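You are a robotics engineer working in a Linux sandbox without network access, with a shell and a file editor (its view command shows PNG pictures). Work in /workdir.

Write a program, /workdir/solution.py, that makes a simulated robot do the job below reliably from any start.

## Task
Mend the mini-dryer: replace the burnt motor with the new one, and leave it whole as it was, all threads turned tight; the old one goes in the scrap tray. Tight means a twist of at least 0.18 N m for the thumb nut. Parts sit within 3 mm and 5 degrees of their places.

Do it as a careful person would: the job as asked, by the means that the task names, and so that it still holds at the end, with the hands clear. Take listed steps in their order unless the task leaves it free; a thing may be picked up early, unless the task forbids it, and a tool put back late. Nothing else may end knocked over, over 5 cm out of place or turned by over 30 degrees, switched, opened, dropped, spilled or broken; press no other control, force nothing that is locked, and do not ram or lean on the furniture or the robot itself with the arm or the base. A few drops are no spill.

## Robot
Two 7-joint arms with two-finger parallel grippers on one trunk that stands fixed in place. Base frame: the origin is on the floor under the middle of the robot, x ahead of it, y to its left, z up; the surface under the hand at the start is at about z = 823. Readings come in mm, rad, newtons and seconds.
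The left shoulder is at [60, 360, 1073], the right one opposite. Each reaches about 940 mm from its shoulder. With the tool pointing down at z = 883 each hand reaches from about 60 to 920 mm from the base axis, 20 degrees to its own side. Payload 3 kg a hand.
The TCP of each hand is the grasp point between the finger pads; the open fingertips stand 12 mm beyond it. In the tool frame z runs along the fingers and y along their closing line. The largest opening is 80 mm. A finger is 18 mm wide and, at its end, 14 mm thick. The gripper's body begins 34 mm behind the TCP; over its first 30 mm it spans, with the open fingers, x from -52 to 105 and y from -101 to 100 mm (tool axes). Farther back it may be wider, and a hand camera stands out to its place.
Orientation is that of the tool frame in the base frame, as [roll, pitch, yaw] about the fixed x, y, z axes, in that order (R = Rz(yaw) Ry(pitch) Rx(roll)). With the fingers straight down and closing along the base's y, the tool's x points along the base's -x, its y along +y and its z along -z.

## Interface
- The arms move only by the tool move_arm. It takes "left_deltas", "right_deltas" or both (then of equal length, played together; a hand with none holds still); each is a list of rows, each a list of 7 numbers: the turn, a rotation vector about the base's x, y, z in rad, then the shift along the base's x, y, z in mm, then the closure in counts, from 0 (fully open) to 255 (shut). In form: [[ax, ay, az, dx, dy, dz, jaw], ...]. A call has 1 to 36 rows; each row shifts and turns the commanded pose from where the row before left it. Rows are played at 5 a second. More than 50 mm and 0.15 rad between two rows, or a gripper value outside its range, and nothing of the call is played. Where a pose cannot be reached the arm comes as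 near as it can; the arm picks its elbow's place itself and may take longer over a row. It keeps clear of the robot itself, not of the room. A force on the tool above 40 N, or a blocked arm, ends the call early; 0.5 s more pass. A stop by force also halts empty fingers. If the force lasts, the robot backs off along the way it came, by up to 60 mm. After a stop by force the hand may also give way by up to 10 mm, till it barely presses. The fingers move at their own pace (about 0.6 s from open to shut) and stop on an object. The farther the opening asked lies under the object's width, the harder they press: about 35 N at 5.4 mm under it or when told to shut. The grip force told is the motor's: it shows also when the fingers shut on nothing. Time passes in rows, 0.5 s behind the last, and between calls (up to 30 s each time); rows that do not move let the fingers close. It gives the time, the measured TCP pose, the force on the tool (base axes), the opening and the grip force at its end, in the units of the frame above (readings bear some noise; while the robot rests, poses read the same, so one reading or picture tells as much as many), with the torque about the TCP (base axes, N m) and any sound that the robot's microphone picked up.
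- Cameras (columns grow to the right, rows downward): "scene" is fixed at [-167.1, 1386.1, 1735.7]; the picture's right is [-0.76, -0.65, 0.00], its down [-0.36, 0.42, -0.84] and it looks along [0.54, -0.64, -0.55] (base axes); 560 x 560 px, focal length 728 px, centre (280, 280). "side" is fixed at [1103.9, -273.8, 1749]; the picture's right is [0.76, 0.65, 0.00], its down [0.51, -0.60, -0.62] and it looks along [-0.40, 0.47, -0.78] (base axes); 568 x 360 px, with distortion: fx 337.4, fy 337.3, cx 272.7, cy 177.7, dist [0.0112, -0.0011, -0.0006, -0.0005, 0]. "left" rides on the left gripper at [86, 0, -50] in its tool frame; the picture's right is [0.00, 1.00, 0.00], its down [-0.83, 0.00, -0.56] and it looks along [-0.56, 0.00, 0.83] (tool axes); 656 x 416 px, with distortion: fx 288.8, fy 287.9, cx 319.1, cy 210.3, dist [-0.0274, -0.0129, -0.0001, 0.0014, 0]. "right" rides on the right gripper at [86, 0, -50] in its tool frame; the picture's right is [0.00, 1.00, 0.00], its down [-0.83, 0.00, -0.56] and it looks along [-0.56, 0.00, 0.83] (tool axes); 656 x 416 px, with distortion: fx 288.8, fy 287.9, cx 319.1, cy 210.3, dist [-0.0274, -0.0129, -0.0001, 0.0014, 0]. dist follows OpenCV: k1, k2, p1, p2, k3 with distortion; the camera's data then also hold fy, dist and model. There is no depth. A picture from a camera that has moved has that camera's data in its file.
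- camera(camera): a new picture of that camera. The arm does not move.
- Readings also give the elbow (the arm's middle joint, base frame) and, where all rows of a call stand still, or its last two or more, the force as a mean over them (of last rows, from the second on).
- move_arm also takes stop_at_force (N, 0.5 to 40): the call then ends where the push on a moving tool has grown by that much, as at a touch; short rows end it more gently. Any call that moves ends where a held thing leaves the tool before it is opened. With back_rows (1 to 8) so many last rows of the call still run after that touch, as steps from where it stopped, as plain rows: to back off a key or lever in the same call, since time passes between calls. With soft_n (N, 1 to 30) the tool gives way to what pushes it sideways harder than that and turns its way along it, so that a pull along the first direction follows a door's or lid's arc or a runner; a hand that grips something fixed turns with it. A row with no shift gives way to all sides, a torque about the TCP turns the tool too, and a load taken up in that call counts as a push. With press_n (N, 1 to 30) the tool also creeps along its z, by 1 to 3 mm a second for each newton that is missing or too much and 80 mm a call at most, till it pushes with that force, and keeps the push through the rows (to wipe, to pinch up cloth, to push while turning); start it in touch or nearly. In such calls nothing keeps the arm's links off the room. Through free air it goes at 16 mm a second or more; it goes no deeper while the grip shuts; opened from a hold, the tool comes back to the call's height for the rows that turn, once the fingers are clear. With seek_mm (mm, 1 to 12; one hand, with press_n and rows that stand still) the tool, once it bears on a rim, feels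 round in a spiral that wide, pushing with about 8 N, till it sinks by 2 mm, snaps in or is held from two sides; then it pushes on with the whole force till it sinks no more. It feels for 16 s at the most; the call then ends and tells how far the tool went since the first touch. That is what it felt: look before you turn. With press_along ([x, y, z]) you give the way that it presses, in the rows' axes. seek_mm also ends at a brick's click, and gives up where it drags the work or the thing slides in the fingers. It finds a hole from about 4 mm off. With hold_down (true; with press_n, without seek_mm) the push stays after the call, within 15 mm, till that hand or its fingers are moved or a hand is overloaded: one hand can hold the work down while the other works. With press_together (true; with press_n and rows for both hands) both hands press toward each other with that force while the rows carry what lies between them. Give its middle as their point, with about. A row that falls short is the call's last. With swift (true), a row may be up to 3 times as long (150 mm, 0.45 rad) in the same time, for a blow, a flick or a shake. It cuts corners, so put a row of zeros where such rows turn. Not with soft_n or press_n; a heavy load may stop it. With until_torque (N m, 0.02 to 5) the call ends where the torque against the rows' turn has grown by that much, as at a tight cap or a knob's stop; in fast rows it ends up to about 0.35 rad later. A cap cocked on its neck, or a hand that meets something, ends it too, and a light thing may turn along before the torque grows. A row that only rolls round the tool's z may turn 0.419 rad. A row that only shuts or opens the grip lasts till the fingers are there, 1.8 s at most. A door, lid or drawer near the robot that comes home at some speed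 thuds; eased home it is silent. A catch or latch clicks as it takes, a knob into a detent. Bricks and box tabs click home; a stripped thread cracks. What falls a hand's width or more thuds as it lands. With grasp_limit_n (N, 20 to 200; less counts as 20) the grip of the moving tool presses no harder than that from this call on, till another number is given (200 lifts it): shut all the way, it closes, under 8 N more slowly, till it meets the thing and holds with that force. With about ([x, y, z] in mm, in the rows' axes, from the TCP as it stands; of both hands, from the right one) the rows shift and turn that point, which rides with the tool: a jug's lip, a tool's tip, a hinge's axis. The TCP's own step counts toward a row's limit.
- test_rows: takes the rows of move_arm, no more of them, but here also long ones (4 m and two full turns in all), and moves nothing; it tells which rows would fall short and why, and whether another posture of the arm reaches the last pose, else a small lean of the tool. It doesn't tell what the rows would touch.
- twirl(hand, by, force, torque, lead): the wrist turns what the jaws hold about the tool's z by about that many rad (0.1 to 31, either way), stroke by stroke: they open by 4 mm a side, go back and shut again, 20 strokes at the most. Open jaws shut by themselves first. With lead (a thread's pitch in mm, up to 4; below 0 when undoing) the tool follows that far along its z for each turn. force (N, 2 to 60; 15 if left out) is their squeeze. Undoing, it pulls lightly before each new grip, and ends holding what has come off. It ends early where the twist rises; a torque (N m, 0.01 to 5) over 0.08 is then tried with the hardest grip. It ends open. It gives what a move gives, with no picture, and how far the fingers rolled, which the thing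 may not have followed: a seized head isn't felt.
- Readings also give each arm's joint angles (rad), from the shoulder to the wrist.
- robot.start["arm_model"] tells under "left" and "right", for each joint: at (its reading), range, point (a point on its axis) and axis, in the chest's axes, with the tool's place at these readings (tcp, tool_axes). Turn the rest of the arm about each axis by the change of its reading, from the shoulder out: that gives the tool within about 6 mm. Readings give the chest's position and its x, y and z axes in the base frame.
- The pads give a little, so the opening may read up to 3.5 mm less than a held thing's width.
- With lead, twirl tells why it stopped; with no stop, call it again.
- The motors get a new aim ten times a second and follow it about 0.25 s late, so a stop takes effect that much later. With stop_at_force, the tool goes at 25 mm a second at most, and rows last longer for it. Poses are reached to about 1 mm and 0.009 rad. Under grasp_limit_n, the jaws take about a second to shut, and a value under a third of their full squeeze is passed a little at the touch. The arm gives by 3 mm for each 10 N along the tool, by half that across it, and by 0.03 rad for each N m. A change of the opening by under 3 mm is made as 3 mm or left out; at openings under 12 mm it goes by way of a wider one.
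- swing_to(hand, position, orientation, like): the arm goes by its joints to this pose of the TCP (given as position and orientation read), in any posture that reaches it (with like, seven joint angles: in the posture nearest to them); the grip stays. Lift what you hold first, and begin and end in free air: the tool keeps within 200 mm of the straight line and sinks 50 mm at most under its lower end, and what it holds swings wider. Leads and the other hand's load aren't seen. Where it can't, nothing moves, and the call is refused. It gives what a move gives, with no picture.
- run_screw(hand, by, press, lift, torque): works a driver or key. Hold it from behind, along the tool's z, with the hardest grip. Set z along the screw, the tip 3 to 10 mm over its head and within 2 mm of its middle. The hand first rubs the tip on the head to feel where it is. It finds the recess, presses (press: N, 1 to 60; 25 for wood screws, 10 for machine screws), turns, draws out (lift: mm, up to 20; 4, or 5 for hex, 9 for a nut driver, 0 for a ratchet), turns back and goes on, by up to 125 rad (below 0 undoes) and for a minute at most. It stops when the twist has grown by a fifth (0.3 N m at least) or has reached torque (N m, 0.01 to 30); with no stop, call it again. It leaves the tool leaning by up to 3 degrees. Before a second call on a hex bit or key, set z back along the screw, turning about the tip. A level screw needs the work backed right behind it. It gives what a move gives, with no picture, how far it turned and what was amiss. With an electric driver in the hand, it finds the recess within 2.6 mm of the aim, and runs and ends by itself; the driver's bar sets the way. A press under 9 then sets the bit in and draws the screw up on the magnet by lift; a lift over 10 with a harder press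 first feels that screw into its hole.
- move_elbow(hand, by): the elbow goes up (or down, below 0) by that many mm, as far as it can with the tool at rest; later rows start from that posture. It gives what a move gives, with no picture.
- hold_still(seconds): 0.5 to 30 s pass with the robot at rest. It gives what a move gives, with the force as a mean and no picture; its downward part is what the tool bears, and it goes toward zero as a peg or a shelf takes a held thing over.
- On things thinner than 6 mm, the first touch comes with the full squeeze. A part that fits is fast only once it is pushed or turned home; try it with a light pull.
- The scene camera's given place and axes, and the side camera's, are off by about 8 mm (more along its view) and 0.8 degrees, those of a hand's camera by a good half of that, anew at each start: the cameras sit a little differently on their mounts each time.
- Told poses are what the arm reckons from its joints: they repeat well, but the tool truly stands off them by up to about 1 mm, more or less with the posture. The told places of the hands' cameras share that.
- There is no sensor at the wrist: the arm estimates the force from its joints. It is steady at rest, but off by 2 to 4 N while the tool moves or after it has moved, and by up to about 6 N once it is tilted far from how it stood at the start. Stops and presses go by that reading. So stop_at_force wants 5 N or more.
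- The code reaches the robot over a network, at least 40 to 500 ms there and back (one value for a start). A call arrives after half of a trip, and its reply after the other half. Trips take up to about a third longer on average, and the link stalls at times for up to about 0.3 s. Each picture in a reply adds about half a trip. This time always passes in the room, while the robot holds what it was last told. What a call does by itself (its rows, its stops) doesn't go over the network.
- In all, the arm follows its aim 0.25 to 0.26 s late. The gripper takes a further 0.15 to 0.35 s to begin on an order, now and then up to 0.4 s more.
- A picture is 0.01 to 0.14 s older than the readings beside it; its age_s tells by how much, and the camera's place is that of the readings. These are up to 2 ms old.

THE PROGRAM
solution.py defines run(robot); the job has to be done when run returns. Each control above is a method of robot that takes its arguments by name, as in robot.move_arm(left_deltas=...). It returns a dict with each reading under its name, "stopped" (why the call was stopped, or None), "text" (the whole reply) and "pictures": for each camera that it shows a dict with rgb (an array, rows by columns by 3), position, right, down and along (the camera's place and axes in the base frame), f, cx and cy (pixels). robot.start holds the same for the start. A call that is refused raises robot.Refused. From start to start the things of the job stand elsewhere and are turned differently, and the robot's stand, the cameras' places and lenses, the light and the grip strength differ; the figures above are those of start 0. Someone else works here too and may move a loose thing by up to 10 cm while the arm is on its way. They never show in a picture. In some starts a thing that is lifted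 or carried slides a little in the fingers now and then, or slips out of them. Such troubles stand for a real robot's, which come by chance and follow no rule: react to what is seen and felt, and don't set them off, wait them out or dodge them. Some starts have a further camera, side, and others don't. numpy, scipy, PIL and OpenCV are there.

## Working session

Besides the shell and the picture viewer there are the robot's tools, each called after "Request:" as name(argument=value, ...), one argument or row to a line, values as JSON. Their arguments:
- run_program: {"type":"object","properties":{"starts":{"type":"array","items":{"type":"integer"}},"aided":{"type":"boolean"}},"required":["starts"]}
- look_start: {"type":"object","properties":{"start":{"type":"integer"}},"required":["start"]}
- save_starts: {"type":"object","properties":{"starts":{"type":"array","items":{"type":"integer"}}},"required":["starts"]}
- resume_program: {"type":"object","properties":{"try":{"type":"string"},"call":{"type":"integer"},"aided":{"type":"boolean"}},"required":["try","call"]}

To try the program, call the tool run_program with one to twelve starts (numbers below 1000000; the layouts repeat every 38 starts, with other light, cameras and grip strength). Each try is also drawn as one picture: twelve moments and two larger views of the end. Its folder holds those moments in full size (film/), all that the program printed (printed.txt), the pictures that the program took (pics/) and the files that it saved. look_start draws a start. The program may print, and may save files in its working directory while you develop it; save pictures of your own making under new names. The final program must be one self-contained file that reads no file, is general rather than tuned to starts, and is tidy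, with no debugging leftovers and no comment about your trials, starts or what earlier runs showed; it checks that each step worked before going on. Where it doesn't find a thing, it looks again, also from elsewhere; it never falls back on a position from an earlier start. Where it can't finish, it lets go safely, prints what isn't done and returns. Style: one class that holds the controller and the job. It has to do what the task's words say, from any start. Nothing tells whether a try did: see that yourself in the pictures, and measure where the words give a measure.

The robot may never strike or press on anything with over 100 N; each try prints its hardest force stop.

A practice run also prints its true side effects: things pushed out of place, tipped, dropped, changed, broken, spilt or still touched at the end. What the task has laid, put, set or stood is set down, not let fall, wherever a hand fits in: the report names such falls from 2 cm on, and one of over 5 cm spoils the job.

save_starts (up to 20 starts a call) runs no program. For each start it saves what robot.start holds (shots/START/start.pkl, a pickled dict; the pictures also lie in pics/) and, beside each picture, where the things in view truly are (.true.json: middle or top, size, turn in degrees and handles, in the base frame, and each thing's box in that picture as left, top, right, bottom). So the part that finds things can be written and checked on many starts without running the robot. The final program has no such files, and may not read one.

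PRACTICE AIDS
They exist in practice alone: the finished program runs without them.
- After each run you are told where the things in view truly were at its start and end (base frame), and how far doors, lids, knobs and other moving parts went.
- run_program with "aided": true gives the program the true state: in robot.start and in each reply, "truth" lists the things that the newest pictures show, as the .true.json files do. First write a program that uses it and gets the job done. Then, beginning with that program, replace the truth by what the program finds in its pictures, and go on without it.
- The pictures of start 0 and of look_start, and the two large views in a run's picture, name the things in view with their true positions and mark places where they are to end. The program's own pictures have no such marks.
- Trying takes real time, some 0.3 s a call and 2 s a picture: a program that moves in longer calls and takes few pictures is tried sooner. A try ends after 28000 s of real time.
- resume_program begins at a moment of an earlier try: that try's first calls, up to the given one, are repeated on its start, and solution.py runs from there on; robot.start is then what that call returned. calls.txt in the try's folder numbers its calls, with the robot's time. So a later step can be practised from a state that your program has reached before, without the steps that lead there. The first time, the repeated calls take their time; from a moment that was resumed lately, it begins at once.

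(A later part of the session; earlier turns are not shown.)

```bash
cd /workdir && sed -n 1,480p dev/job.py
```

```text
# ------------------------------------------------------------------------------------------------- arms

LEFT, RIGHT = "left", "right"
SIDE, OTHER = {LEFT: 1, RIGHT: -1}, {LEFT: RIGHT, RIGHT: LEFT}
ARM_LENGTH, ARM_RESERVE, WRIST_OFFSET, HAND_LENGTH = 719.0, 14.0, 88.0, 207.0
ROLL_MIDDLE, ROLL_LIMIT = -45 * DEG, 145 * DEG
BENCH_ABOUT = 823.0
SURVEY_HEIGHT, TRAVEL_HEIGHT, OVER_DRYER, LOOK_DISTANCE, HEADROOM = 340.0, 290.0, 148.0, 85.0, 14.0
ALL_YAWS = np.arange(0, 360, 15) * DEG
REACHING_LEANS, ALL_LEANS = np.arange(-32, 17, 8) * DEG, np.arange(-56, 49, 8) * DEG
ASKEW = 7 * DEG
AMPLE, HOPELESS = 8.0, -20.0  # the ratings over which a grip is good enough, and under which it is not tried
TIGHT = 0.18
THREAD_ANGLE = 2 * np.pi * (NUT_ON_THREAD - PLATE_TOP) / THREAD_PITCH
# Sideways offsets at which a part is tried in its seat.
FEELING = [radius * heading(2 * np.pi * i / count) for radius, count in ((0, 2), (0.9, 5), (1.8, 7)) for i in range(count)]
# In the tool's axes: the gripper body's underside, the box on one side of it and the camera on the other.
HAND_OUTLINE = np.array([(x, y, -34) for x in (-21, 21) for y in np.linspace(-101, 101, 11)]
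                        + [(x, y, -110) for x in (-25, 25) for y in (-101, 101)]
                        + [(x, y, z) for x, z in ((-53, -45), (-53, -85), (75, -58), (92, -48), (110, -70))
                           for y in (-20, 20)])

# How a hand gets at a part, and a pose in which a part can be put down. A rating is about the clearance left.
Grip = namedtuple("Grip", "rating hand yaw lean")
Spot = namedtuple("Spot", "rating pose")
# The way a part is held: twist is the tool's yaw less the part's.
Hold = namedtuple("Hold", "hand lean twist", defaults=(LEFT, 0.0, 90 * DEG))


def best(choices):
    return max(choices, key=lambda choice: choice[0])


def shoulder(hand):
    return np.array([60.0, 360.0 * SIDE[hand], 1073.0])


def bearing(hand, places):
    arm = places - shoulder(hand)
    return np.arctan2(arm[..., 1], arm[..., 0])


def overreach(hand, places, fingers=-UP):
    """By how much the arm is too short to put the TCP at these places with the fingers pointing this way."""
    arm = places - HAND_LENGTH * fingers - shoulder(hand)
    return np.hypot(arm @ fingers, norm(np.cross(arm, fingers), axis=-1) - WRIST_OFFSET) - ARM_LENGTH + ARM_RESERVE


def within_reach(hand, pose):
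    """The pose, drawn in toward the shoulder as far as the arm needs."""
    while (excess := overreach(hand, place_of(pose), pose[:3, 2])) > 4:
        pose = shifted(pose, (3 - excess) * heading(bearing(hand, place_of(pose))))
    return pose


def swivel(hand, places, yaw):
    """How far from the middle of its range the last joint stands when the upright tool has this yaw there."""
    return wrapped(yaw - bearing(hand, places) - SIDE[hand] * ROLL_MIDDLE)


def wrist_angles(hand, places, axes):
    """The swivel of a tool with these axes, elbow up, and the sine of the fingers' angle under the forearm."""
    arm = places - HAND_LENGTH * axes[:, 2] - shoulder(hand)
    outward = arm * LEVEL / norm(arm * LEVEL, axis=-1, keepdims=True)
    distance = norm(arm - WRIST_OFFSET * outward, axis=-1, keepdims=True)
    dip = np.arccos(np.minimum(distance / ARM_LENGTH, 1)) - np.arcsin(arm[..., 2:] / distance) + 9 * DEG
    to_elbow = (UP * np.sin(dip) - outward * np.cos(dip)) @ axes
    return (wrapped(np.arctan2(to_elbow[..., 1], to_elbow[..., 0]) - SIDE[hand] * ROLL_MIDDLE),
            -(outward * np.sin(dip) + UP * np.cos(dip)) @ axes[:, 2])


def fingertips(opening):
    return np.array([(x, side * (opening / 2 + y), 12) for x in (-10, 10) for y in (3, 15) for side in (-1, 1)])


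def grasp_point(part, pose, lean=0.0):
    """Where the TCP goes to grip a part at this pose, the fingertips clear of what the part lies on."""
    point = transformed(pose, UP * part.grip)
    point[2] = max(point[2], underside(part, place_of(pose), pose[:3, 2]) + 15) + 5 * abs(lean)
    return point


def jaw_counts(opening):
    return round(255 * (1 - opening / 80))


class Setback(Exception):
    """A step did not work as it should."""


class DryerRepair:
    """Drives the robot through the repair."""

    def __init__(self, robot):
        self.robot, self.state = robot, robot.start
        self.wood = {hand: wood_tone(robot.start["pictures"][hand]["rgb"]) for hand in SIDE}
        self.mount = {hand: np.zeros(6) for hand in SIDE}
        self.jaw = {hand: 0 for hand in SIDE}
        self.bench = BENCH_ABOUT
        self.housing = self.home = self.tray = None
        self.scenery = self.depth = None                # maps of the bench without the dryer and its parts
        self.relief = self.levels = self.room = None    # maps of all that is in the way of the part being handled
        self.loose = {}    # part's name: its pose, while it is not in its place in the dryer
        self.spots = {}    # part's name: the pose in which it is laid aside
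        self.held = {}     # hand: the part in it, and that part's pose in the tool's frame
        self.lost = set()  # names of the parts whose pose is in doubt

    # -------------------------------------------------------------------------------------------- job

    def run(self):
        steps = [("find the dryer", self.find_dryer), ("find the new motor and the scrap tray", self.survey),
                 ("bring the dryer within reach", self.bring_dryer_near), ("find room for the parts", self.lay_out)]
        steps += [(f"take off the {part.name}", partial(self.take_off, part)) for part in (*NUTS, GRILLE, FILTER)]
        steps += [("put the burnt motor in the scrap tray", self.scrap_motor)]
        steps += [(f"fit the {part.name}", partial(self.put_on, part)) for part in (NEW_MOTOR, FILTER, GRILLE, *NUTS)]
        steps += [("check the dryer", self.check_dryer), ("put the dryer back", self.put_dryer_back)]
        for index, (_, step) in enumerate(steps):
            if not self.attempt(step):
                print("Not done:", "; ".join(name for name, _ in steps[index:]))
                self.attempt(self.give_up)
                break
        else:
            print("The dryer is mended and the burnt motor is in the scrap tray.")
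        self.attempt(self.clear_hands)

    def attempt(self, step):
        """Does a step, and after a setback clears the hands and begins it again. Tells whether it worked."""
        for count in range(7):
            try:
                if count:
                    self.clear_hands()
                step()
                return True
            except (Setback, self.robot.Refused) as setback:
                print(f"Setback: {setback}.")
        return False

    def clear_hands(self):
        for hand in SIDE:
            self.retire(hand)

    def retire(self, hand):
        if hand in self.held:
            self.lay_aside(hand)
        self.travel(hand, tool_pose([630, 520 * SIDE[hand], BENCH_ABOUT + SURVEY_HEIGHT + 20], 0))

    def give_up(self):
        """Puts what a hand still holds down where it was taken from."""
        for hand, (part, _) in list(self.held.items()):
            self.set_down(hand, self.loose[part.name], np.inf)

    def take_off(self, part):
        self.pick_up(part)
        self.lay_aside(LEFT)

    def scrap_motor(self):
        self.locate_tray()
        if OLD_MOTOR.name in self.lost:
            self.search(OLD_MOTOR)
        if not self.is_scrapped():
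            self.stand_up(OLD_MOTOR)
            if self.scrapping()[0] < AMPLE:
                self.plan_hand_over()
                self.take_off(OLD_MOTOR)
            _, hold, spot = self.scrapping()
            self.pick_up(OLD_MOTOR, hold)
            if not self.set_down(hold.hand, spot):
                raise Setback("the burnt motor could not be set down in the scrap tray")
            if self.recognise([self.locate_tray()], OLD_MOTOR, self.where(OLD_MOTOR), 15)[0] is None:
                self.search(OLD_MOTOR)
        if not self.is_scrapped():
            raise Setback("the burnt motor is not in the scrap tray")

    def put_on(self, part):
        if part in NUTS or HOUSING.name in self.lost:
            self.locate_dryer()
        self.pick_up(part)
        self.insert(part)
        if part in NUTS:
            self.tighten(part)
        self.let_go(LEFT, part)
        del self.loose[part.name]
        self.lost.discard(part.name)

    def check_dryer(self):
        self.locate_dryer()
        for part in (*NUTS, GRILLE):
            seat = self.seat(part)
            pose, _ = self.find(LEFT, part)
            if norm(place_of(pose) - place_of(seat)) > 3 or tilt_of(pose) > 3 * DEG:
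                raise Setback(f"the {part.name} is not in its place")

    # -------------------------------------------------------------------------------------- the dryer

    def seat(self, part):
        """A part's pose in the whole dryer."""
        side = 1 - 2 * NUTS.index(part) if part in NUTS else 0
        return self.housing @ upright([side * STUD_OFFSET, 0, part.levels[0]])

    def on_dryer(self, pose):
        return norm((place_of(pose) - place_of(self.housing)) * LEVEL) < 85 and pose[2, 3] > self.bench + 30

    def find_dryer(self):
        """Finds the grille, and on its dots the bench's height and how the two cameras sit."""
        grille, views = self.calibrate(LEFT, self.first_sight())
        if grille is None:
            raise Setback("the grille's dots were not seen from enough sides")
        self.bench = grille[2, 3] - GRILLE_SEAT
        self.housing = nozzle_first(views, at_height(grille, self.bench))
        self.calibrate(RIGHT, grille)

    def first_sight(self):
        for overview in self.overviews(LEFT):
            for place in purple_things(overview, self.bench):
                for turn in (-90 * DEG, 90 * DEG):
                    view = self.look_from(LEFT, tool_pose(place + UP * TRAVEL_HEIGHT, bearing(LEFT, place) + turn))
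                    for guess in nut_pairs(view, self.bench):
                        grille = find_grille(view, guess, 15, np.arange(0.88, 1.13, 0.03))
                        if grille is not None:
                            return upright(place_of(grille), yaw_of(grille))
        raise Setback("the dryer was not seen")

    def calibrate(self, hand, grille):
        """Finds how a camera sits. Gives the grille's exact pose (None if too few views show it) and the views."""
        plate = place_of(grille) + UP * DOT_HEIGHT
        ahead = bearing(hand, plate)
        poses = [tool_pose(plate + UP * 100 + side * heading(ahead + 90 * DEG) - 20 * heading(ahead), ahead)
                 for side in (80, -80)]
        poses += [tool_pose(plate + UP * 80, ahead + SIDE[hand] * turn * DEG) for turn in (90, 0, -90, -180)]
        poses += [tool_pose(plate, ahead - SIDE[hand] * 90 * DEG, lean * DEG) @ upright(-90 * UP) for lean in (25, -20)]
        self.mount[hand] = np.zeros(6)
        views = [self.look_from(hand, pose) for pose in poses]
        scales = np.arange(0.91, 1.1, 0.03)
        sightings = [(view, dots) for view in views if (dots := match_dots(view, grille, 21, scales))]
        if len(sightings) < 5:
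            return None, views
        self.mount[hand], grille = fit_mount(sightings, grille)
        return grille, views

    def locate_dryer(self):
        self.find(LEFT, HOUSING if GRILLE.name in self.loose else GRILLE, REACHING_LEANS, ALL_YAWS)
        self.lost.discard(HOUSING.name)

    def dryer_overreach(self, shifts):
        """By how much the left arm would be too short to lift the parts off the dryer, were it shifted."""
        tops = [at_height(self.seat(part), self.bench + OVER_DRYER + part.grip) for part in (OLD_MOTOR, *NUTS)]
        return np.max([overreach(LEFT, place_of(top) + shifts) for top in tops], axis=0)

    def bring_dryer_near(self):
        if self.dryer_overreach(0) > -2:
            centre = place_of(self.housing)
            shifts = square_grid(160, MAP_STEP).reshape(-1, 3)
            shifts = shifts[self.dryer_overreach(shifts) < -12]
            cells, room = MAP_CELLS[relief_of(HOUSING, self.housing, self.bench) > 0], margin_map(self.scenery == 0)
            inset = self.depth[cell_of(centre + shifts)] - radius_of(HOUSING)
            slack = np.min([inset] + [room[cell_of(cells + share * shifts[:, None])].min(axis=1) for share in (0.5, 1)], 0)
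            if not np.any(slack > HOPELESS):
                raise Setback("there is no room for the dryer within reach")
            merit = 2 * np.minimum(slack, 10) + 0.3 * np.minimum(inset, 45) - 0.3 * norm(shifts, axis=1)
            self.home = centre if self.home is None else self.home
            self.move_dryer(centre + shifts[merit.argmax()])
        if self.home is not None:
            self.survey()

    def put_dryer_back(self):
        if self.home is not None:
            self.move_dryer(self.home)

    def move_dryer(self, place):
        """Lifts the whole dryer just off the bench by the grille's knob, and stands it at a place."""
        grille, grip = self.find(LEFT, GRILLE, REACHING_LEANS[REACHING_LEANS <= 0], ALL_YAWS)
        self.reach_for(GRILLE, grille, grip)
        self.grasp(LEFT, GRILLE)
        start = self.tool(LEFT)
        if not self.nudge(LEFT, 19 * UP, step=3):
            self.nudge(LEFT, (place - place_of(grille)) * LEVEL, stop_at_force=12)
        self.follow(LEFT, [at_height(self.tool(LEFT), start[2, 3])], step=3, stop_at_force=28)
        self.housing = shifted(self.housing, (place_of(self.tool(LEFT)) - place_of(start)) * LEVEL)
        self.let_go(LEFT, GRILLE)
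        self.locate_dryer()
        if norm(place_of(self.housing) - place) > 9:
            raise Setback("the dryer did not come all the way")

    # ------------------------------------------------------------------------------ the bench and tray

    def overviews(self, hand):
        """Views straight down on all that the arm reaches, from a near and a far row of places."""
        for radius, turn, angles in ((620, 0, (-24, -4, 16)), (780, -175, (14, -5, -24))):
            for angle in SIDE[hand] * np.array(angles) * DEG:
                pose = tool_pose(shoulder(hand) + radius * heading(angle), angle + SIDE[hand] * turn * DEG, -20 * DEG)
                yield self.look_from(hand, at_height(pose, self.bench + SURVEY_HEIGHT))

    def survey(self):
        """Maps the bench, and finds the scrap tray and the new motor on it."""
        views = [*self.overviews(RIGHT), *self.overviews(LEFT)]
        maps = map_bench(views, self.bench)
        trays = [tray for view in views if (tray := find_tray(view, self.bench)) is not None]
        middles = [unproject(view, [view.lens[:2, 2] * [1, 0.7]], self.bench + BOARD_TOP)[0] for view in views]
        motor, score = surest(find_round([view], NEW_MOTOR, upright(middle), 200) for view, middle in zip(views, middles))
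        for thing, seen in (("bench's top", maps), ("scrap tray", trays), (NEW_MOTOR.name, score > SEEN)):
            if not seen:
                raise Setback(f"the {thing} was not seen")
        usual = np.median([place_of(tray) for tray in trays], axis=0)
        self.tray = min(trays, key=lambda tray: norm(place_of(tray) - usual))
        self.loose[NEW_MOTOR.name] = motor
        self.lost.add(NEW_MOTOR.name)
        self.scenery, self.depth = maps
        centre, dryer = place_of(self.housing), relief_of(HOUSING, self.housing, self.bench) > 0
        self.scenery[disc(centre, 130) & (self.scenery > 95)] = 95
        self.scenery[disc(centre, 88) | ndimage.binary_dilation(dryer, iterations=4)] = 0
        self.scenery[disc(place_of(motor), 90) & (self.scenery < 20) | disc(place_of(motor), 55)] = 20

    def locate_tray(self):
        """Looks at the scrap tray again. Gives the view."""
        place = place_of(self.tray)
        hand = min(SIDE, key=lambda hand: overreach(hand, place))
        for yaw in bearing(hand, place) + np.array([0, 50, -50, 95, -95]) * DEG:
            view = self.look_from(hand, tool_pose(place - 40 * heading(yaw) + UP * SURVEY_HEIGHT, yaw, -15 * DEG))
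            tray = find_tray(view, self.bench)
            if tray is not None and norm(place_of(tray) - place) < 200:
                self.tray = tray
                self.scenery[(self.tray_margins() > 0) & (self.scenery < TRAY_RIM)] = TRAY_RIM
                return view
        raise Setback("the scrap tray was not seen")

    def tray_margins(self):
        return TRAY_SIDE / 2 - np.abs(transformed(inv(self.tray), MAP_CELLS)[..., :2]).max(axis=-1)

    def is_scrapped(self):
        pose = self.where(OLD_MOTOR)
        inside = self.tray_margins()[cell_of(transformed(pose, UP * height_of(OLD_MOTOR) / 2))]
        return inside > 20 and underside(OLD_MOTOR, place_of(pose), pose[:3, 2]) < self.tray[2, 3] + 8

    def tray_spot(self, hold):
        return self.roomiest(OLD_MOTOR, self.tray_margins() - 8, self.tray[2, 3], [hold])

    def scrapping(self):
        """The best way to take the burnt motor to the tray in one go: its rating, the Hold and the pose in the tray."""
        self.map_obstacles(OLD_MOTOR)
        pose, ways = self.where(OLD_MOTOR), []
        for hand, lean in product(SIDE, [0.0] if self.on_dryer(pose) else REACHING_LEANS):
            spot = self.tray_spot(Hold(hand, lean))
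            ways.append((min(self.best_grip(hand, OLD_MOTOR, pose, [lean]).rating, spot.rating), Hold(hand, lean), spot.pose))
        return best(ways)

    def plan_hand_over(self):
        """Chooses the burnt motor's spot so that the right hand can take it from there to the tray."""
        self.map_obstacles(OLD_MOTOR)
        holds = {Hold(RIGHT, lean): self.tray_spot(Hold(RIGHT, lean)).rating for lean in REACHING_LEANS}
        self.plan_spot(OLD_MOTOR, [hold for hold, rating in holds.items() if rating >= min(max(holds.values()), AMPLE)])

    # ------------------------------------------------------------------------------- places and grips

    def map_obstacles(self, part):
        """Maps what is in the way of handling this part: how high it stands, and the room beside it at each level."""
        things = [relief_of(other, self.where(other), self.bench) for other in (HOUSING, *PARTS) if other.name != part.name]
        self.relief = np.max([self.scenery] + things, axis=0)
        self.levels = np.unique(self.relief)
        self.room = np.array([margin_map(self.relief <= level) for level in self.levels])

    def room_at(self, points):
        """How far these points are, sideways, from things that reach up to them."""
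        level = np.searchsorted(self.levels, points[..., 2] - self.bench - 2, "right") - 1
        return self.room[(level.clip(0), *cell_of(points))]

    def rate(self, hand, part, places, yaw, lean):
        """For each TCP place, the gripper's clearance, less for things under the fingers and for straining the arm."""
        pose = tool_pose(np.zeros(3), yaw, lean)
        body, tips = (places[:, None] + transformed(pose, points) for points in (HAND_OUTLINE, fingertips(part.opening)))
        clearance = np.minimum(self.room_at(body), 5 * (body[..., 2] - self.bench - 3)).min(axis=1).clip(max=25)
        snags = (self.relief[cell_of(tips)] > (tips[..., 2] - self.bench).clip(0)).sum(axis=1).clip(max=4)
        foot = places[:, 2:] - part.grip - self.bench
        lifted = places + UP * np.where(foot > 30, OVER_DRYER - foot, 25)
        roll, bend = wrist_angles(hand, places, pose[:3, :3])
        cramped = (np.maximum(abs(roll), abs(swivel(hand, places, yaw))) > ROLL_LIMIT) | (bend < 0.15)
        strain = 5 * overreach(hand, lifted, pose[:3, 2]).clip(0) + 1e4 * cramped + 12 * abs(lean)
        return clearance - 8 * snags - strain - np.cos(yaw - bearing(hand, places))

    def roomiest(self, part, floor, z, holds):
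        """The best Spot on a floor (a margin map at the level z) at which a part can be held in all these ways."""
        places = MAP_CELLS[::2, ::2][floor[::2, ::2] >= min(radius_of(part) - 10, floor.max() - 8)] + UP * z
        beyond = np.max([overreach(hold.hand, places) for hold in holds], axis=0)
        nearest = np.argsort(beyond)[:2500]
        places, beyond = places[nearest], beyond[nearest]
        yaws = ALL_YAWS[:len(ALL_YAWS) // 2 if part is GRILLE else 1]
        ratings = np.array([np.min([floor[cell_of(places + x * heading(yaw))] - radius for x, _, radius, _ in part.solid], 0)
                            for yaw in yaws])
        for hand, lean, twist in set(holds):
            table = [self.rate(hand, part, places + grasp_point(part, np.eye(4), lean), yaw + twist, lean) for yaw in ALL_YAWS]
            ratings = np.minimum(ratings, np.reshape(table, (-1, *ratings.shape)).max(axis=0))
        safety = (0.08 * self.room_at(places + UP * 75).clip(max=140) + 0.1 * (-beyond).clip(0, 50)
                  + 0.15 * (self.depth[cell_of(places)] - radius_of(part)).clip(max=80))
        merit = ratings + 3 * ratings.clip(max=AMPLE) + safety - 0.02 * norm(places - place_of(self.housing), axis=1)
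        turn, index = np.unravel_index(merit.argmax(), merit.shape)
        return Spot(ratings[turn, index], upright(places[index], yaws[turn]))

    def bench_spot(self, part, hold):
        """The best Spot on bench that no other thing lies on or is meant to, for this Hold and the usual one."""
        taken = self.relief + sum(relief_of(other, self.spots[other.name], self.bench) for other in PARTS
                                  if other.name in self.spots and other.name != part.name)
        return self.roomiest(part, margin_map((taken == 0) & (self.depth > 8)), self.bench, [hold, Hold()])

    def plan_spot(self, part, holds=(Hold(),)):
        """Chooses where a part is laid aside, to suit any one of these Holds."""
        self.map_obstacles(part)
        spot = best(self.bench_spot(part, hold) for hold in holds)
        if spot.rating < 0 and self.spots:
            self.spots = {}
            spot = best(self.bench_spot(part, hold) for hold in holds)
        if spot.rating < HOPELESS / 2:
            raise Setback(f"there is no place to put the {part.name}")
        self.spots[part.name] = spot.pose

    def lay_out(self):
        if self.scrapping()[0] < AMPLE:
            self.plan_hand_over()
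        for part in (GRILLE, *NUTS, FILTER):
            self.plan_spot(part)

    def grips(self, hand, part, pose, leans, yaws):
        return [Grip(self.rate(hand, part, grasp_point(part, pose, lean)[None], yaw, lean)[0], hand, yaw, lean)
                for yaw, lean in product(yaws, leans)]

    def best_grip(self, hand, part, pose, leans, yaws=None):
        return best(self.grips(hand, part, pose, leans, self.grip_yaws(part, pose) if yaws is None else yaws))

    def grip_yaws(self, part, pose):
        """The grille is held with its ears along the closing line; in the dryer the hand keeps between the studs."""
        if part is GRILLE:
            return yaw_of(pose) + np.array([-90, 90]) * DEG
        if self.on_dryer(pose) and part not in NUTS:
            return yaw_of(self.housing) + np.array([45, 135, 225, 315]) * DEG
        return ALL_YAWS

    def setting_grip(self, hand, pose):
        """The Grip with which the held part is best brought to a pose, turning it no more than is needed."""
        def merit(grip):
            return grip.rating - 4 * abs(swivel(hand, place_of(pose), grip.yaw) - self.swivel(hand))

        part, to_tool = self.held[hand][0], inv(self.held[hand][1])
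        yaws = yaw_of(pose) + yaw_of(to_tool) + np.array([0, np.pi]) if part is GRILLE else self.grip_yaws(part, pose)
        return max(self.grips(hand, part, upright(place_of(pose)), [lean_of(to_tool)], yaws), key=merit)

    # ---------------------------------------------------------------------------------------- looking

    def look(self, hand):
        self.call(hand, "hold_still", seconds=0.8)
        return make_view(self.robot.camera(camera=hand)["pictures"][hand], self.mount[hand], self.wood[hand])

    def look_from(self, hand, pose):
        self.retire(OTHER[hand])
        self.travel(hand, pose)
        return self.look(hand)

    def where(self, part):
        return self.loose.get(part.name, self.seat(part))

    def lookalikes(self, part):
        """The places of the other parts that could be taken for this one."""
        kin = NUTS if part in NUTS else (OLD_MOTOR, NEW_MOTOR) if part.edges is MOTOR_EDGES else ()
        return [place_of(self.where(other)) for other in kin if other.name != part.name]

    def recognise(self, views, part, guess, spread):
        """A part's pose near the guess and how well it fits the views; None, 0 if it is not there."""
        if part is GRILLE:
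            poses = (pose for view in views if (pose := find_grille(view, guess, spread)) is not None)
            return next(((pose, 1.0) for pose in poses), (None, 0.0))
        pose, score = find_round(views, part, guess, spread, self.lookalikes(part))
        if score < (SEEN if tilt_of(guess) < ASKEW else SEEN / 2):
            return None, 0.0
        return (find_studs(views, pose, min(2 * spread, 90) * DEG)[0] if part is HOUSING else pose), score

    def note(self, part, pose):
        """Keeps where a part was seen; if it is in the dryer, where the dryer then stands."""
        self.lost.discard(part.name)
        if part.name in self.loose:
            self.loose[part.name] = pose
        else:
```

```bash
cd /workdir && sed -n 481,1000p dev/job.py
```

```text
            shift = (place_of(pose) - place_of(self.seat(part))) * LEVEL
            self.housing = upright(place_of(self.housing) + shift, yaw_of(pose))

    def find(self, hand, part, leans=(0.0,), yaws=None):
        """A part's pose, seen from just over it, and the best Grip on it."""
        self.jaw[hand] = jaw_counts(part.opening)
        for _ in range(3):
            self.map_obstacles(part)
            guess = self.where(part)
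            grip = self.best_grip(hand, part, guess, leans, yaws)
            station = grasp_point(part, guess) + UP * (LOOK_DISTANCE if grip.rating > 0 else OVER_DRYER)
            view = self.look_from(hand, tool_pose(station, grip.yaw, grip.lean))
            pose, _ = self.recognise([view], part, guess, 7 if hand == LEFT else 15)
            if pose is not None:
                self.note(part, pose)
                return pose, grip
            self.search(part)
            if self.where(part)[:3, 2] @ guess[:3, 2] < np.cos(2 * ASKEW):
                raise Setback(f"the {part.name} lies otherwise than it did")
        raise Setback(f"the {part.name} was not seen from close by")

    def search(self, part):
        """Looks for a part from three sides, where it was last and then farther along the bench."""
        last, is_loose = self.where(part), part.name in self.loose
        for aside in (0, 200, -200, 400, -400):
            ground = np.array([last[0, 3], np.clip(last[1, 3] + aside, -500, 650), self.bench])
            hand = LEFT if ground[1] > -80 else RIGHT
            views = [self.look_from(hand, tool_pose(ground - 50 * heading(yaw) + UP * TRAVEL_HEIGHT, yaw, -15 * DEG))
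                     for yaw in bearing(hand, ground) + SIDE[hand] * np.array([85, -25, -135]) * DEG]
            pose, score = surest(self.recognise(views, part, upright(ground + UP * level, yaw_of(last)), 130)
                                 for level in (part.levels if is_loose else part.levels[:1]))
            if is_loose and part is not GRILLE:
                tumbled, fit = find_tumbled(views, part, ground, 150, self.lookalikes(part))
                if fit > max(score + 0.04, 0.85 * SEEN):
                    pose = tumbled if tilt_of(tumbled) > ASKEW else upright(place_of(tumbled))
            if pose is not None:
                self.note(part, pose)
                return
        raise Setback(f"the {part.name} was not seen")

    def find_seat(self, view, part):
        """The pose of the held part's seat, from a view past that part."""
        pose, score = find_round([view], STUD if part in NUTS else HOUSING, at_height(self.seat(part), self.bench), 6)
        if part is GRILLE and pose is not None:
            pose, score = find_studs([view], pose, 8 * DEG)
        if score < SEEN / 2:
            self.lost.add(HOUSING.name)
            raise Setback(f"the seat of the {part.name} is not where it was")
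        if part not in NUTS:
            self.housing = pose
        return shifted(pose, UP * part.levels[0])

    def note_slide(self, hand, view):
        """Corrects the held part's pose in the hand if the view shows that it has slid."""
        part, in_hand = self.held[hand]
        tool = self.tool(hand)
        if part is GRILLE:
            pose = find_grille(view, tool @ in_hand, 9, (0.88, 0.92, 0.96, 1.0))
            in_hand = in_hand if pose is None else inv(tool) @ pose
        else:
            seen, score = find_held(view, part, tool, in_hand)
            in_hand = seen if score > SEEN else in_hand
        self.held[hand] = part, in_hand

    # --------------------------------------------------------------------------------------- handling

    def pick_up(self, part, hold=Hold()):
        self.stand_up(part)
        pose, grip = self.find(hold.hand, part, [hold.lean])
        if grip.rating < 0 and part.name in self.loose and self.fetch(part, grip.rating + 5):
            self.stand_up(part)
            pose, grip = self.find(hold.hand, part, [hold.lean])
        self.take(part, pose, grip)

    def stand_up(self, part):
        """Looks for a part whose pose is in doubt, and rights it if it has tipped."""
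        for _ in range(4):
            if part.name in self.lost:
                self.search(part)
            if tilt_of(self.where(part)) < ASKEW:
                return
            if not self.fetch(part, HOPELESS):
                break
        raise Setback(f"the {part.name} could not be stood up")

    def fetch(self, part, least):
        """Brings a part that lies awkwardly to free bench, if a way to do so rates at least so well.

        A tipped part is righted on the way by changing the hand's lean, so far that it settles on its foot.
        One that lies upside down is first laid on its side.
        """
        pose = self.where(part)
        tipped, aim = tilt_of(pose) > ASKEW, 90 * DEG * (tilt_of(pose) > 135 * DEG)
        if part.edges is MOTOR_EDGES and tilt_of(pose) > 50 * DEG:
            part = part._replace(**MOTOR_BODY_GRIP)
        self.map_obstacles(part)
        spot_for = cache(partial(self.bench_spot, part))
        ways = [(max(least, HOPELESS), None, None)]
        for hand in SIDE:
            for grip in self.grips(hand, part, pose, ALL_LEANS, ALL_YAWS):
                for lean in (ALL_LEANS if tipped else [grip.lean]) if grip.rating > least else []:
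                    turn = (grip.lean - lean) * heading(grip.yaw + 90 * DEG)
                    miss = abs(tilt_of(shifted(pose, 0, turn)) - aim)
                    skew = abs(pose[:3, 2] @ heading(grip.yaw + 90 * DEG))
                    if miss < 27 * DEG:
                        rating = min(grip.rating, spot_for(Hold(hand, lean)).rating)
                        ways.append((rating - 15 * miss - 30 * skew, grip, lean))
        _, grip, lean = best(ways)
        if grip is None:
            return False
        self.spots[part.name] = spot_for(Hold(grip.hand, lean)).pose
        self.take(part, *self.find(grip.hand, part, [grip.lean], [grip.yaw]))
        if tipped:
            righted = upright(np.zeros(3), yaw_of(pose) if part is GRILLE else grip.yaw)
            self.held[grip.hand] = part, inv(tool_pose(grasp_point(part, righted, lean), grip.yaw, lean)) @ righted
        self.lay_aside(grip.hand)
        self.lost.add(part.name)
        return True

    def reach_for(self, part, pose, grip):
        """Puts the open fingers round a part, from just over it."""
        goal = tool_pose(grasp_point(part, pose, grip.lean), grip.yaw, grip.lean)
        if grip.rating < HOPELESS:
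            raise Setback(f"the hand cannot get at the {part.name}")
        if self.follow(grip.hand, [shifted(goal, UP * 45), goal], stop_at_force=9):
            raise Setback(f"the hand met something on its way to the {part.name}")
        self.align(grip.hand, goal, 0.7)

    def grasp(self, hand, part):
        self.set_jaws(hand, 0, part.squeeze)
        if abs(self.state[f"{hand}_finger_gap"] - part.width) > 4:
            self.set_jaws(hand, part.opening)
            raise Setback(f"the fingers missed the {part.name}")

    def take(self, part, pose, grip):
        """Grips a part, a nut on its stud after undoing it, and lifts it off."""
        hand = grip.hand
        self.lost.add(part.name)
        self.reach_for(part, pose, grip)
        tool = self.tool(hand)
        in_hand = inv(tool) @ (pose if part is GRILLE else upright(place_of(pose), yaw_of(tool)))
        in_hand[1, 3] = 0
        if part in NUTS and any(norm(place_of(pose) - place_of(self.seat(nut))) < 9 for nut in NUTS):
            self.loose[part.name] = pose
            self.undo(part)
        self.grasp(hand, part)
        self.held[hand], self.loose[part.name] = (part, in_hand), pose
        if self.nudge(hand, UP * (30 if self.on_dryer(pose) else HEADROOM), stop_at_force=15):
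            self.follow(hand, [at_height(self.tool(hand), tool[2, 3])], stop_at_force=20)
            self.let_go(hand, part)
            raise Setback(f"the {part.name} did not come free")

    def let_go(self, hand, part):
        self.held.pop(hand, None)
        self.set_jaws(hand, part.opening)
        self.nudge(hand, UP * 40, step=15)

    def holding_at(self, hand, place, yaw):
        """The tool's pose, at this yaw, that stands the held part upright at a place."""
        to_tool = inv(self.held[hand][1])
        return upright(place, yaw - yaw_of(to_tool)) @ to_tool

    def held_pose(self, hand):
        return self.tool(hand) @ self.held[hand][1]

    def set_down(self, hand, spot, tolerance=11):
        """Lowers the held part till it is felt to stand at this pose, and lets go. Tells whether it got there."""
        part, grip = self.held[hand][0], self.setting_grip(hand, spot)
        goal = self.holding_at(hand, place_of(spot), grip.yaw)
        self.carry(hand, goal)
        if not self.follow(hand, self.descent(hand, shifted(goal, -UP * 12)), stop_at_force=7):
            return False
        if self.held_pose(hand)[2, 3] > spot[2, 3] + tolerance:
            self.note_slide(hand, self.look(hand))
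        pose = self.held_pose(hand)
        if pose[2, 3] > spot[2, 3] + tolerance:
            return False
        self.note(part, upright([*pose[:2, 3], spot[2, 3]], yaw_of(pose)))
        self.let_go(hand, part)
        return True

    def lay_aside(self, hand):
        part, to_tool = self.held[hand][0], inv(self.held[hand][1])
        if part.name not in self.spots or self.setting_grip(hand, self.spots[part.name]).rating < 0:
            self.plan_spot(part, [Hold(hand, lean_of(to_tool), yaw_of(to_tool))])
        if not self.set_down(hand, self.spots[part.name]):
            blocked = disc(place_of(self.spots.pop(part.name)), 12)
            self.scenery[blocked] = np.maximum(self.scenery[blocked], 1)
            raise Setback(f"the place for the {part.name} is not free")

    def insert(self, part):
        """Lowers the held part into its seat; where it stays up on an edge, looks again and tries a little aside."""
        mouth = {NEW_MOTOR.name: MOTOR_COLLAR, FILTER.name: BOSS_TOP}.get(part.name, STUD_TIP) + 3 - part.levels[0]
        home = NUT_ON_THREAD - PLATE_TOP if part in NUTS else 0
        for offset in FEELING:
            seat, goal = self.aim_at_seat(part)
            goal = shifted(goal, offset * (1.6 if part in (NEW_MOTOR, FILTER) else 1))
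            self.follow(LEFT, self.descent(LEFT, shifted(goal, UP * mouth)), stop_at_force=9)
            self.align(LEFT, at_height(goal, self.tool(LEFT)[2, 3]), 0.4)
            touched = self.follow(LEFT, [shifted(goal, UP * (home - 8))], step=2, stop_at_force=11)
            if touched and self.held_pose(LEFT)[2, 3] < seat[2, 3] + home + 3:
                self.loose[part.name] = shifted(seat, UP * home)
                return
        raise Setback(f"the {part.name} did not go into its seat")

    def aim_at_seat(self, part):
        """Holds a part over its seat, so that the camera sees both. Gives the seat's pose and the tool's for it."""
        guess = self.seat(part)
        yaw = self.setting_grip(LEFT, guess).yaw
        beyond = 0 if part in (NEW_MOTOR, FILTER) else 35 * heading(yaw)
        station = self.holding_at(LEFT, place_of(at_height(guess, self.bench + OVER_DRYER)) + beyond, yaw)
        self.carry(LEFT, station)
        self.follow(LEFT, self.descent(LEFT, station), stop_at_force=9)
        view = self.look(LEFT)
        self.note_slide(LEFT, view)
        seat = self.find_seat(view, part)
        if part is GRILLE:
            yaw += wrapped(yaw_of(seat) + yaw_of(inv(self.held[LEFT][1])) - yaw, np.pi)
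        return seat, self.holding_at(LEFT, place_of(seat), yaw)

    # ------------------------------------------------------------------------------------- thumb nuts

    def twirl(self, by, **options):
        """Turns the nut between the fingers till the twirl stops or has gone that far. Gives why, and how far."""
        rolled, stopped = 0.0, None
        for _ in range(8):
            stopped = self.call(LEFT, "twirl", hand=LEFT, by=float(np.sign(by) * min(abs(by) - rolled, 31)), force=20,
                                lead=float(np.sign(by) * THREAD_PITCH), **options)
            rolled += abs(self.state["fingers rolled"])
            if stopped or rolled > abs(by) - 1:
                break
        return stopped or "", rolled

    def undo(self, nut):
        stopped, _ = self.twirl(-THREAD_ANGLE - 15)
        if "come off" not in stopped:
            self.let_go(LEFT, nut)
            raise Setback(f"the {nut.name} did not come off")

    def tighten(self, nut):
        """Runs a nut down its whole thread to twice the twist that is wanted, or somewhat less if the pads slip."""
        del self.held[LEFT]
        stopped, rolled = self.twirl(THREAD_ANGLE + 8, torque=2 * TIGHT)
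        if not stopped:
            stopped, _ = self.twirl(12, torque=1.5 * TIGHT)
        if "rose to the torque" not in stopped or rolled < THREAD_ANGLE - 10:
            self.let_go(LEFT, nut)
            raise Setback(f"the {nut.name} did not come tight at the end of its thread")

    # ----------------------------------------------------------------------------------------- motion

    def tool(self, hand):
        pose = upright(self.state[f"{hand}_position"])
        pose[:3, :3] = Rotation.from_euler("xyz", self.state[f"{hand}_orientation"]).as_matrix()
        return pose

    def swivel(self, hand):
        """The tool's present swivel, taken the same way round as the last joint stands."""
        tool, joint = self.tool(hand), SIDE[hand] * (self.state[f"{hand}_joint angles"][6] - ROLL_MIDDLE)
        return joint + wrapped(swivel(hand, place_of(tool), yaw_of(tool)) - joint)

    def call(self, hand, control, /, **arguments):
        """Works a control and checks that the hand still has its part. Gives why the call stopped, if it did."""
        self.state = getattr(self.robot, control)(**arguments)
        stopped = self.state["stopped"]
        if hand in self.held:
            part = self.held[hand][0]
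            if "left the tool" in (stopped or "") or self.state[f"{hand}_finger_gap"] < part.width / 2:
                self.loose[part.name] = self.held_pose(hand)
                self.lost.add(part.name)
                del self.held[hand]
                raise Setback(f"the {part.name} slipped out of the fingers")
        return stopped

    def follow(self, hand, poses, step=40, **options):
        """Moves the tool straight through these poses. Gives why it stopped early, if it did."""
        rows, last = [], self.tool(hand)
        for pose in poses:
            turn, shift = Rotation.from_matrix(pose[:3, :3] @ last[:3, :3].T).as_rotvec(), place_of(pose) - place_of(last)
            count = int(np.ceil(max(norm(shift) / step, norm(turn) / 0.145, 1)))
            rows += [np.r_[turn / count, shift / count, self.jaw[hand]].tolist()] * count
            last = pose
        for first in range(0, len(rows), 36):
            stopped = self.call(hand, "move_arm", **{f"{hand}_deltas": rows[first:first + 36]}, **options)
            if stopped:
                return stopped
        return None

    def nudge(self, hand, shift, **options):
        return self.follow(hand, [shifted(self.tool(hand), shift)], **options)

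    def go(self, hand, poses, **options):
        """Follows these poses and checks that the tool got to the last."""
        stopped = self.follow(hand, poses, **options)
        if stopped or poses and norm(place_of(self.tool(hand)) - place_of(poses[-1])) > 15:
            raise Setback(f"the {hand} arm did not get where it was sent ({stopped or 'it fell short'})")

    def descent(self, hand, goal):
        """Poses from the tool's height straight to the goal, or as near that line as the arm reaches."""
        z = self.tool(hand)[2, 3]
        heights = np.linspace(z, goal[2, 3], int(abs(z - goal[2, 3]) / 38) + 2)
        return [within_reach(hand, at_height(goal, height)) for height in heights]

    def travel(self, hand, goal):
        """Takes the empty hand up, across with the elbow up, and down to the goal; among the things, by feel."""
        start = self.tool(hand)
        if np.abs(start - goal)[:3, :3].max() < 0.02 and norm(place_of(start) - place_of(goal)) < 3:
            return
        top = max(goal[2, 3], self.bench + TRAVEL_HEIGHT)
        if start[2, 3] < top - 5:
            self.go(hand, self.descent(hand, at_height(start, top)))
        over = within_reach(hand, at_height(goal, top))
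        roll = SIDE[hand] * wrist_angles(hand, place_of(over), over[:3, :3])[0] + ROLL_MIDDLE
        posture = np.array([-SIDE[hand] * bearing(hand, place_of(over)), 0.5, 0, 1.5, 0, 1.1, roll])
        if self.call(hand, "swing_to", hand=hand, position=place_of(over).tolist(), like=posture.tolist(),
                     orientation=Rotation.from_matrix(over[:3, :3]).as_euler("xyz").tolist()):
            raise Setback(f"the {hand} arm was stopped on its way")
        if goal[2, 3] < top:
            down = self.descent(hand, goal)
            self.go(hand, [pose for pose in down if pose[2, 3] > self.bench + OVER_DRYER + 15])
            self.go(hand, [pose for pose in down if pose[2, 3] <= self.bench + OVER_DRYER + 15], stop_at_force=10)

    def carry(self, hand, goal):
        """Brings the held part over the goal by feel, and no higher than the things on the way need."""
        (part, in_hand), start = self.held[hand], self.tool(hand)
        ends = np.array([[*start[:2, 3], 0, self.swivel(hand), lean_of(start)],
                         [*goal[:2, 3], 0, swivel(hand, place_of(goal), yaw_of(goal)), lean_of(goal)]])
        count = int(max(norm(ends[1, :2] - ends[0, :2]) / 12, norm(ends[1, 3:] - ends[0, 3:]) / 0.1)) + 2
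        track = [tool_pose(place, roll - swivel(hand, np.array(place), 0), lean)
                 for *place, roll, lean in np.linspace(*ends, count)]
        foot = [[x, y, 0] + radius * heading(yaw) for x, y, radius, _ in part.solid for yaw in ALL_YAWS]
        load = np.r_[HAND_OUTLINE, fingertips(part.width), transformed(in_hand, foot)]
        swept = np.array([transformed(pose, load) for pose in track])
        skyline = ndimage.maximum_filter(self.relief, 7) + self.bench + HEADROOM
        needs = (skyline[cell_of(swept)] - swept[..., 2]).max(axis=1)
        needs[-1] = max(needs[-1], goal[2, 3])
        needs = ndimage.maximum_filter1d(needs, 3)
        heights = np.minimum(np.maximum.accumulate(needs), np.maximum.accumulate(needs[::-1])[::-1])
        path = [at_height(start, max(heights[0], start[2, 3]))]
        path += [within_reach(hand, at_height(pose, z)) for pose, z in zip(track[1:], heights[1:])]
        self.go(hand, path, stop_at_force=15)

    def align(self, hand, goal, tolerance):
        """Nudges the tool till it rests within the tolerance of the goal, sideways."""
        for _ in range(4):
            self.call(hand, "hold_still", seconds=0.7)
            miss = place_of(goal) - place_of(self.tool(hand))
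            if norm(miss[:2]) < tolerance:
                return
            self.follow(hand, [shifted(goal, -0.3 * miss)])
        self.call(hand, "hold_still", seconds=0.7)

    def set_jaws(self, hand, opening, squeeze=200):
        self.jaw[hand] = jaw_counts(opening)
        self.follow(hand, [self.tool(hand)] * 3, grasp_limit_n=squeeze)


def run(robot):
    DryerRepair(robot).run()
```

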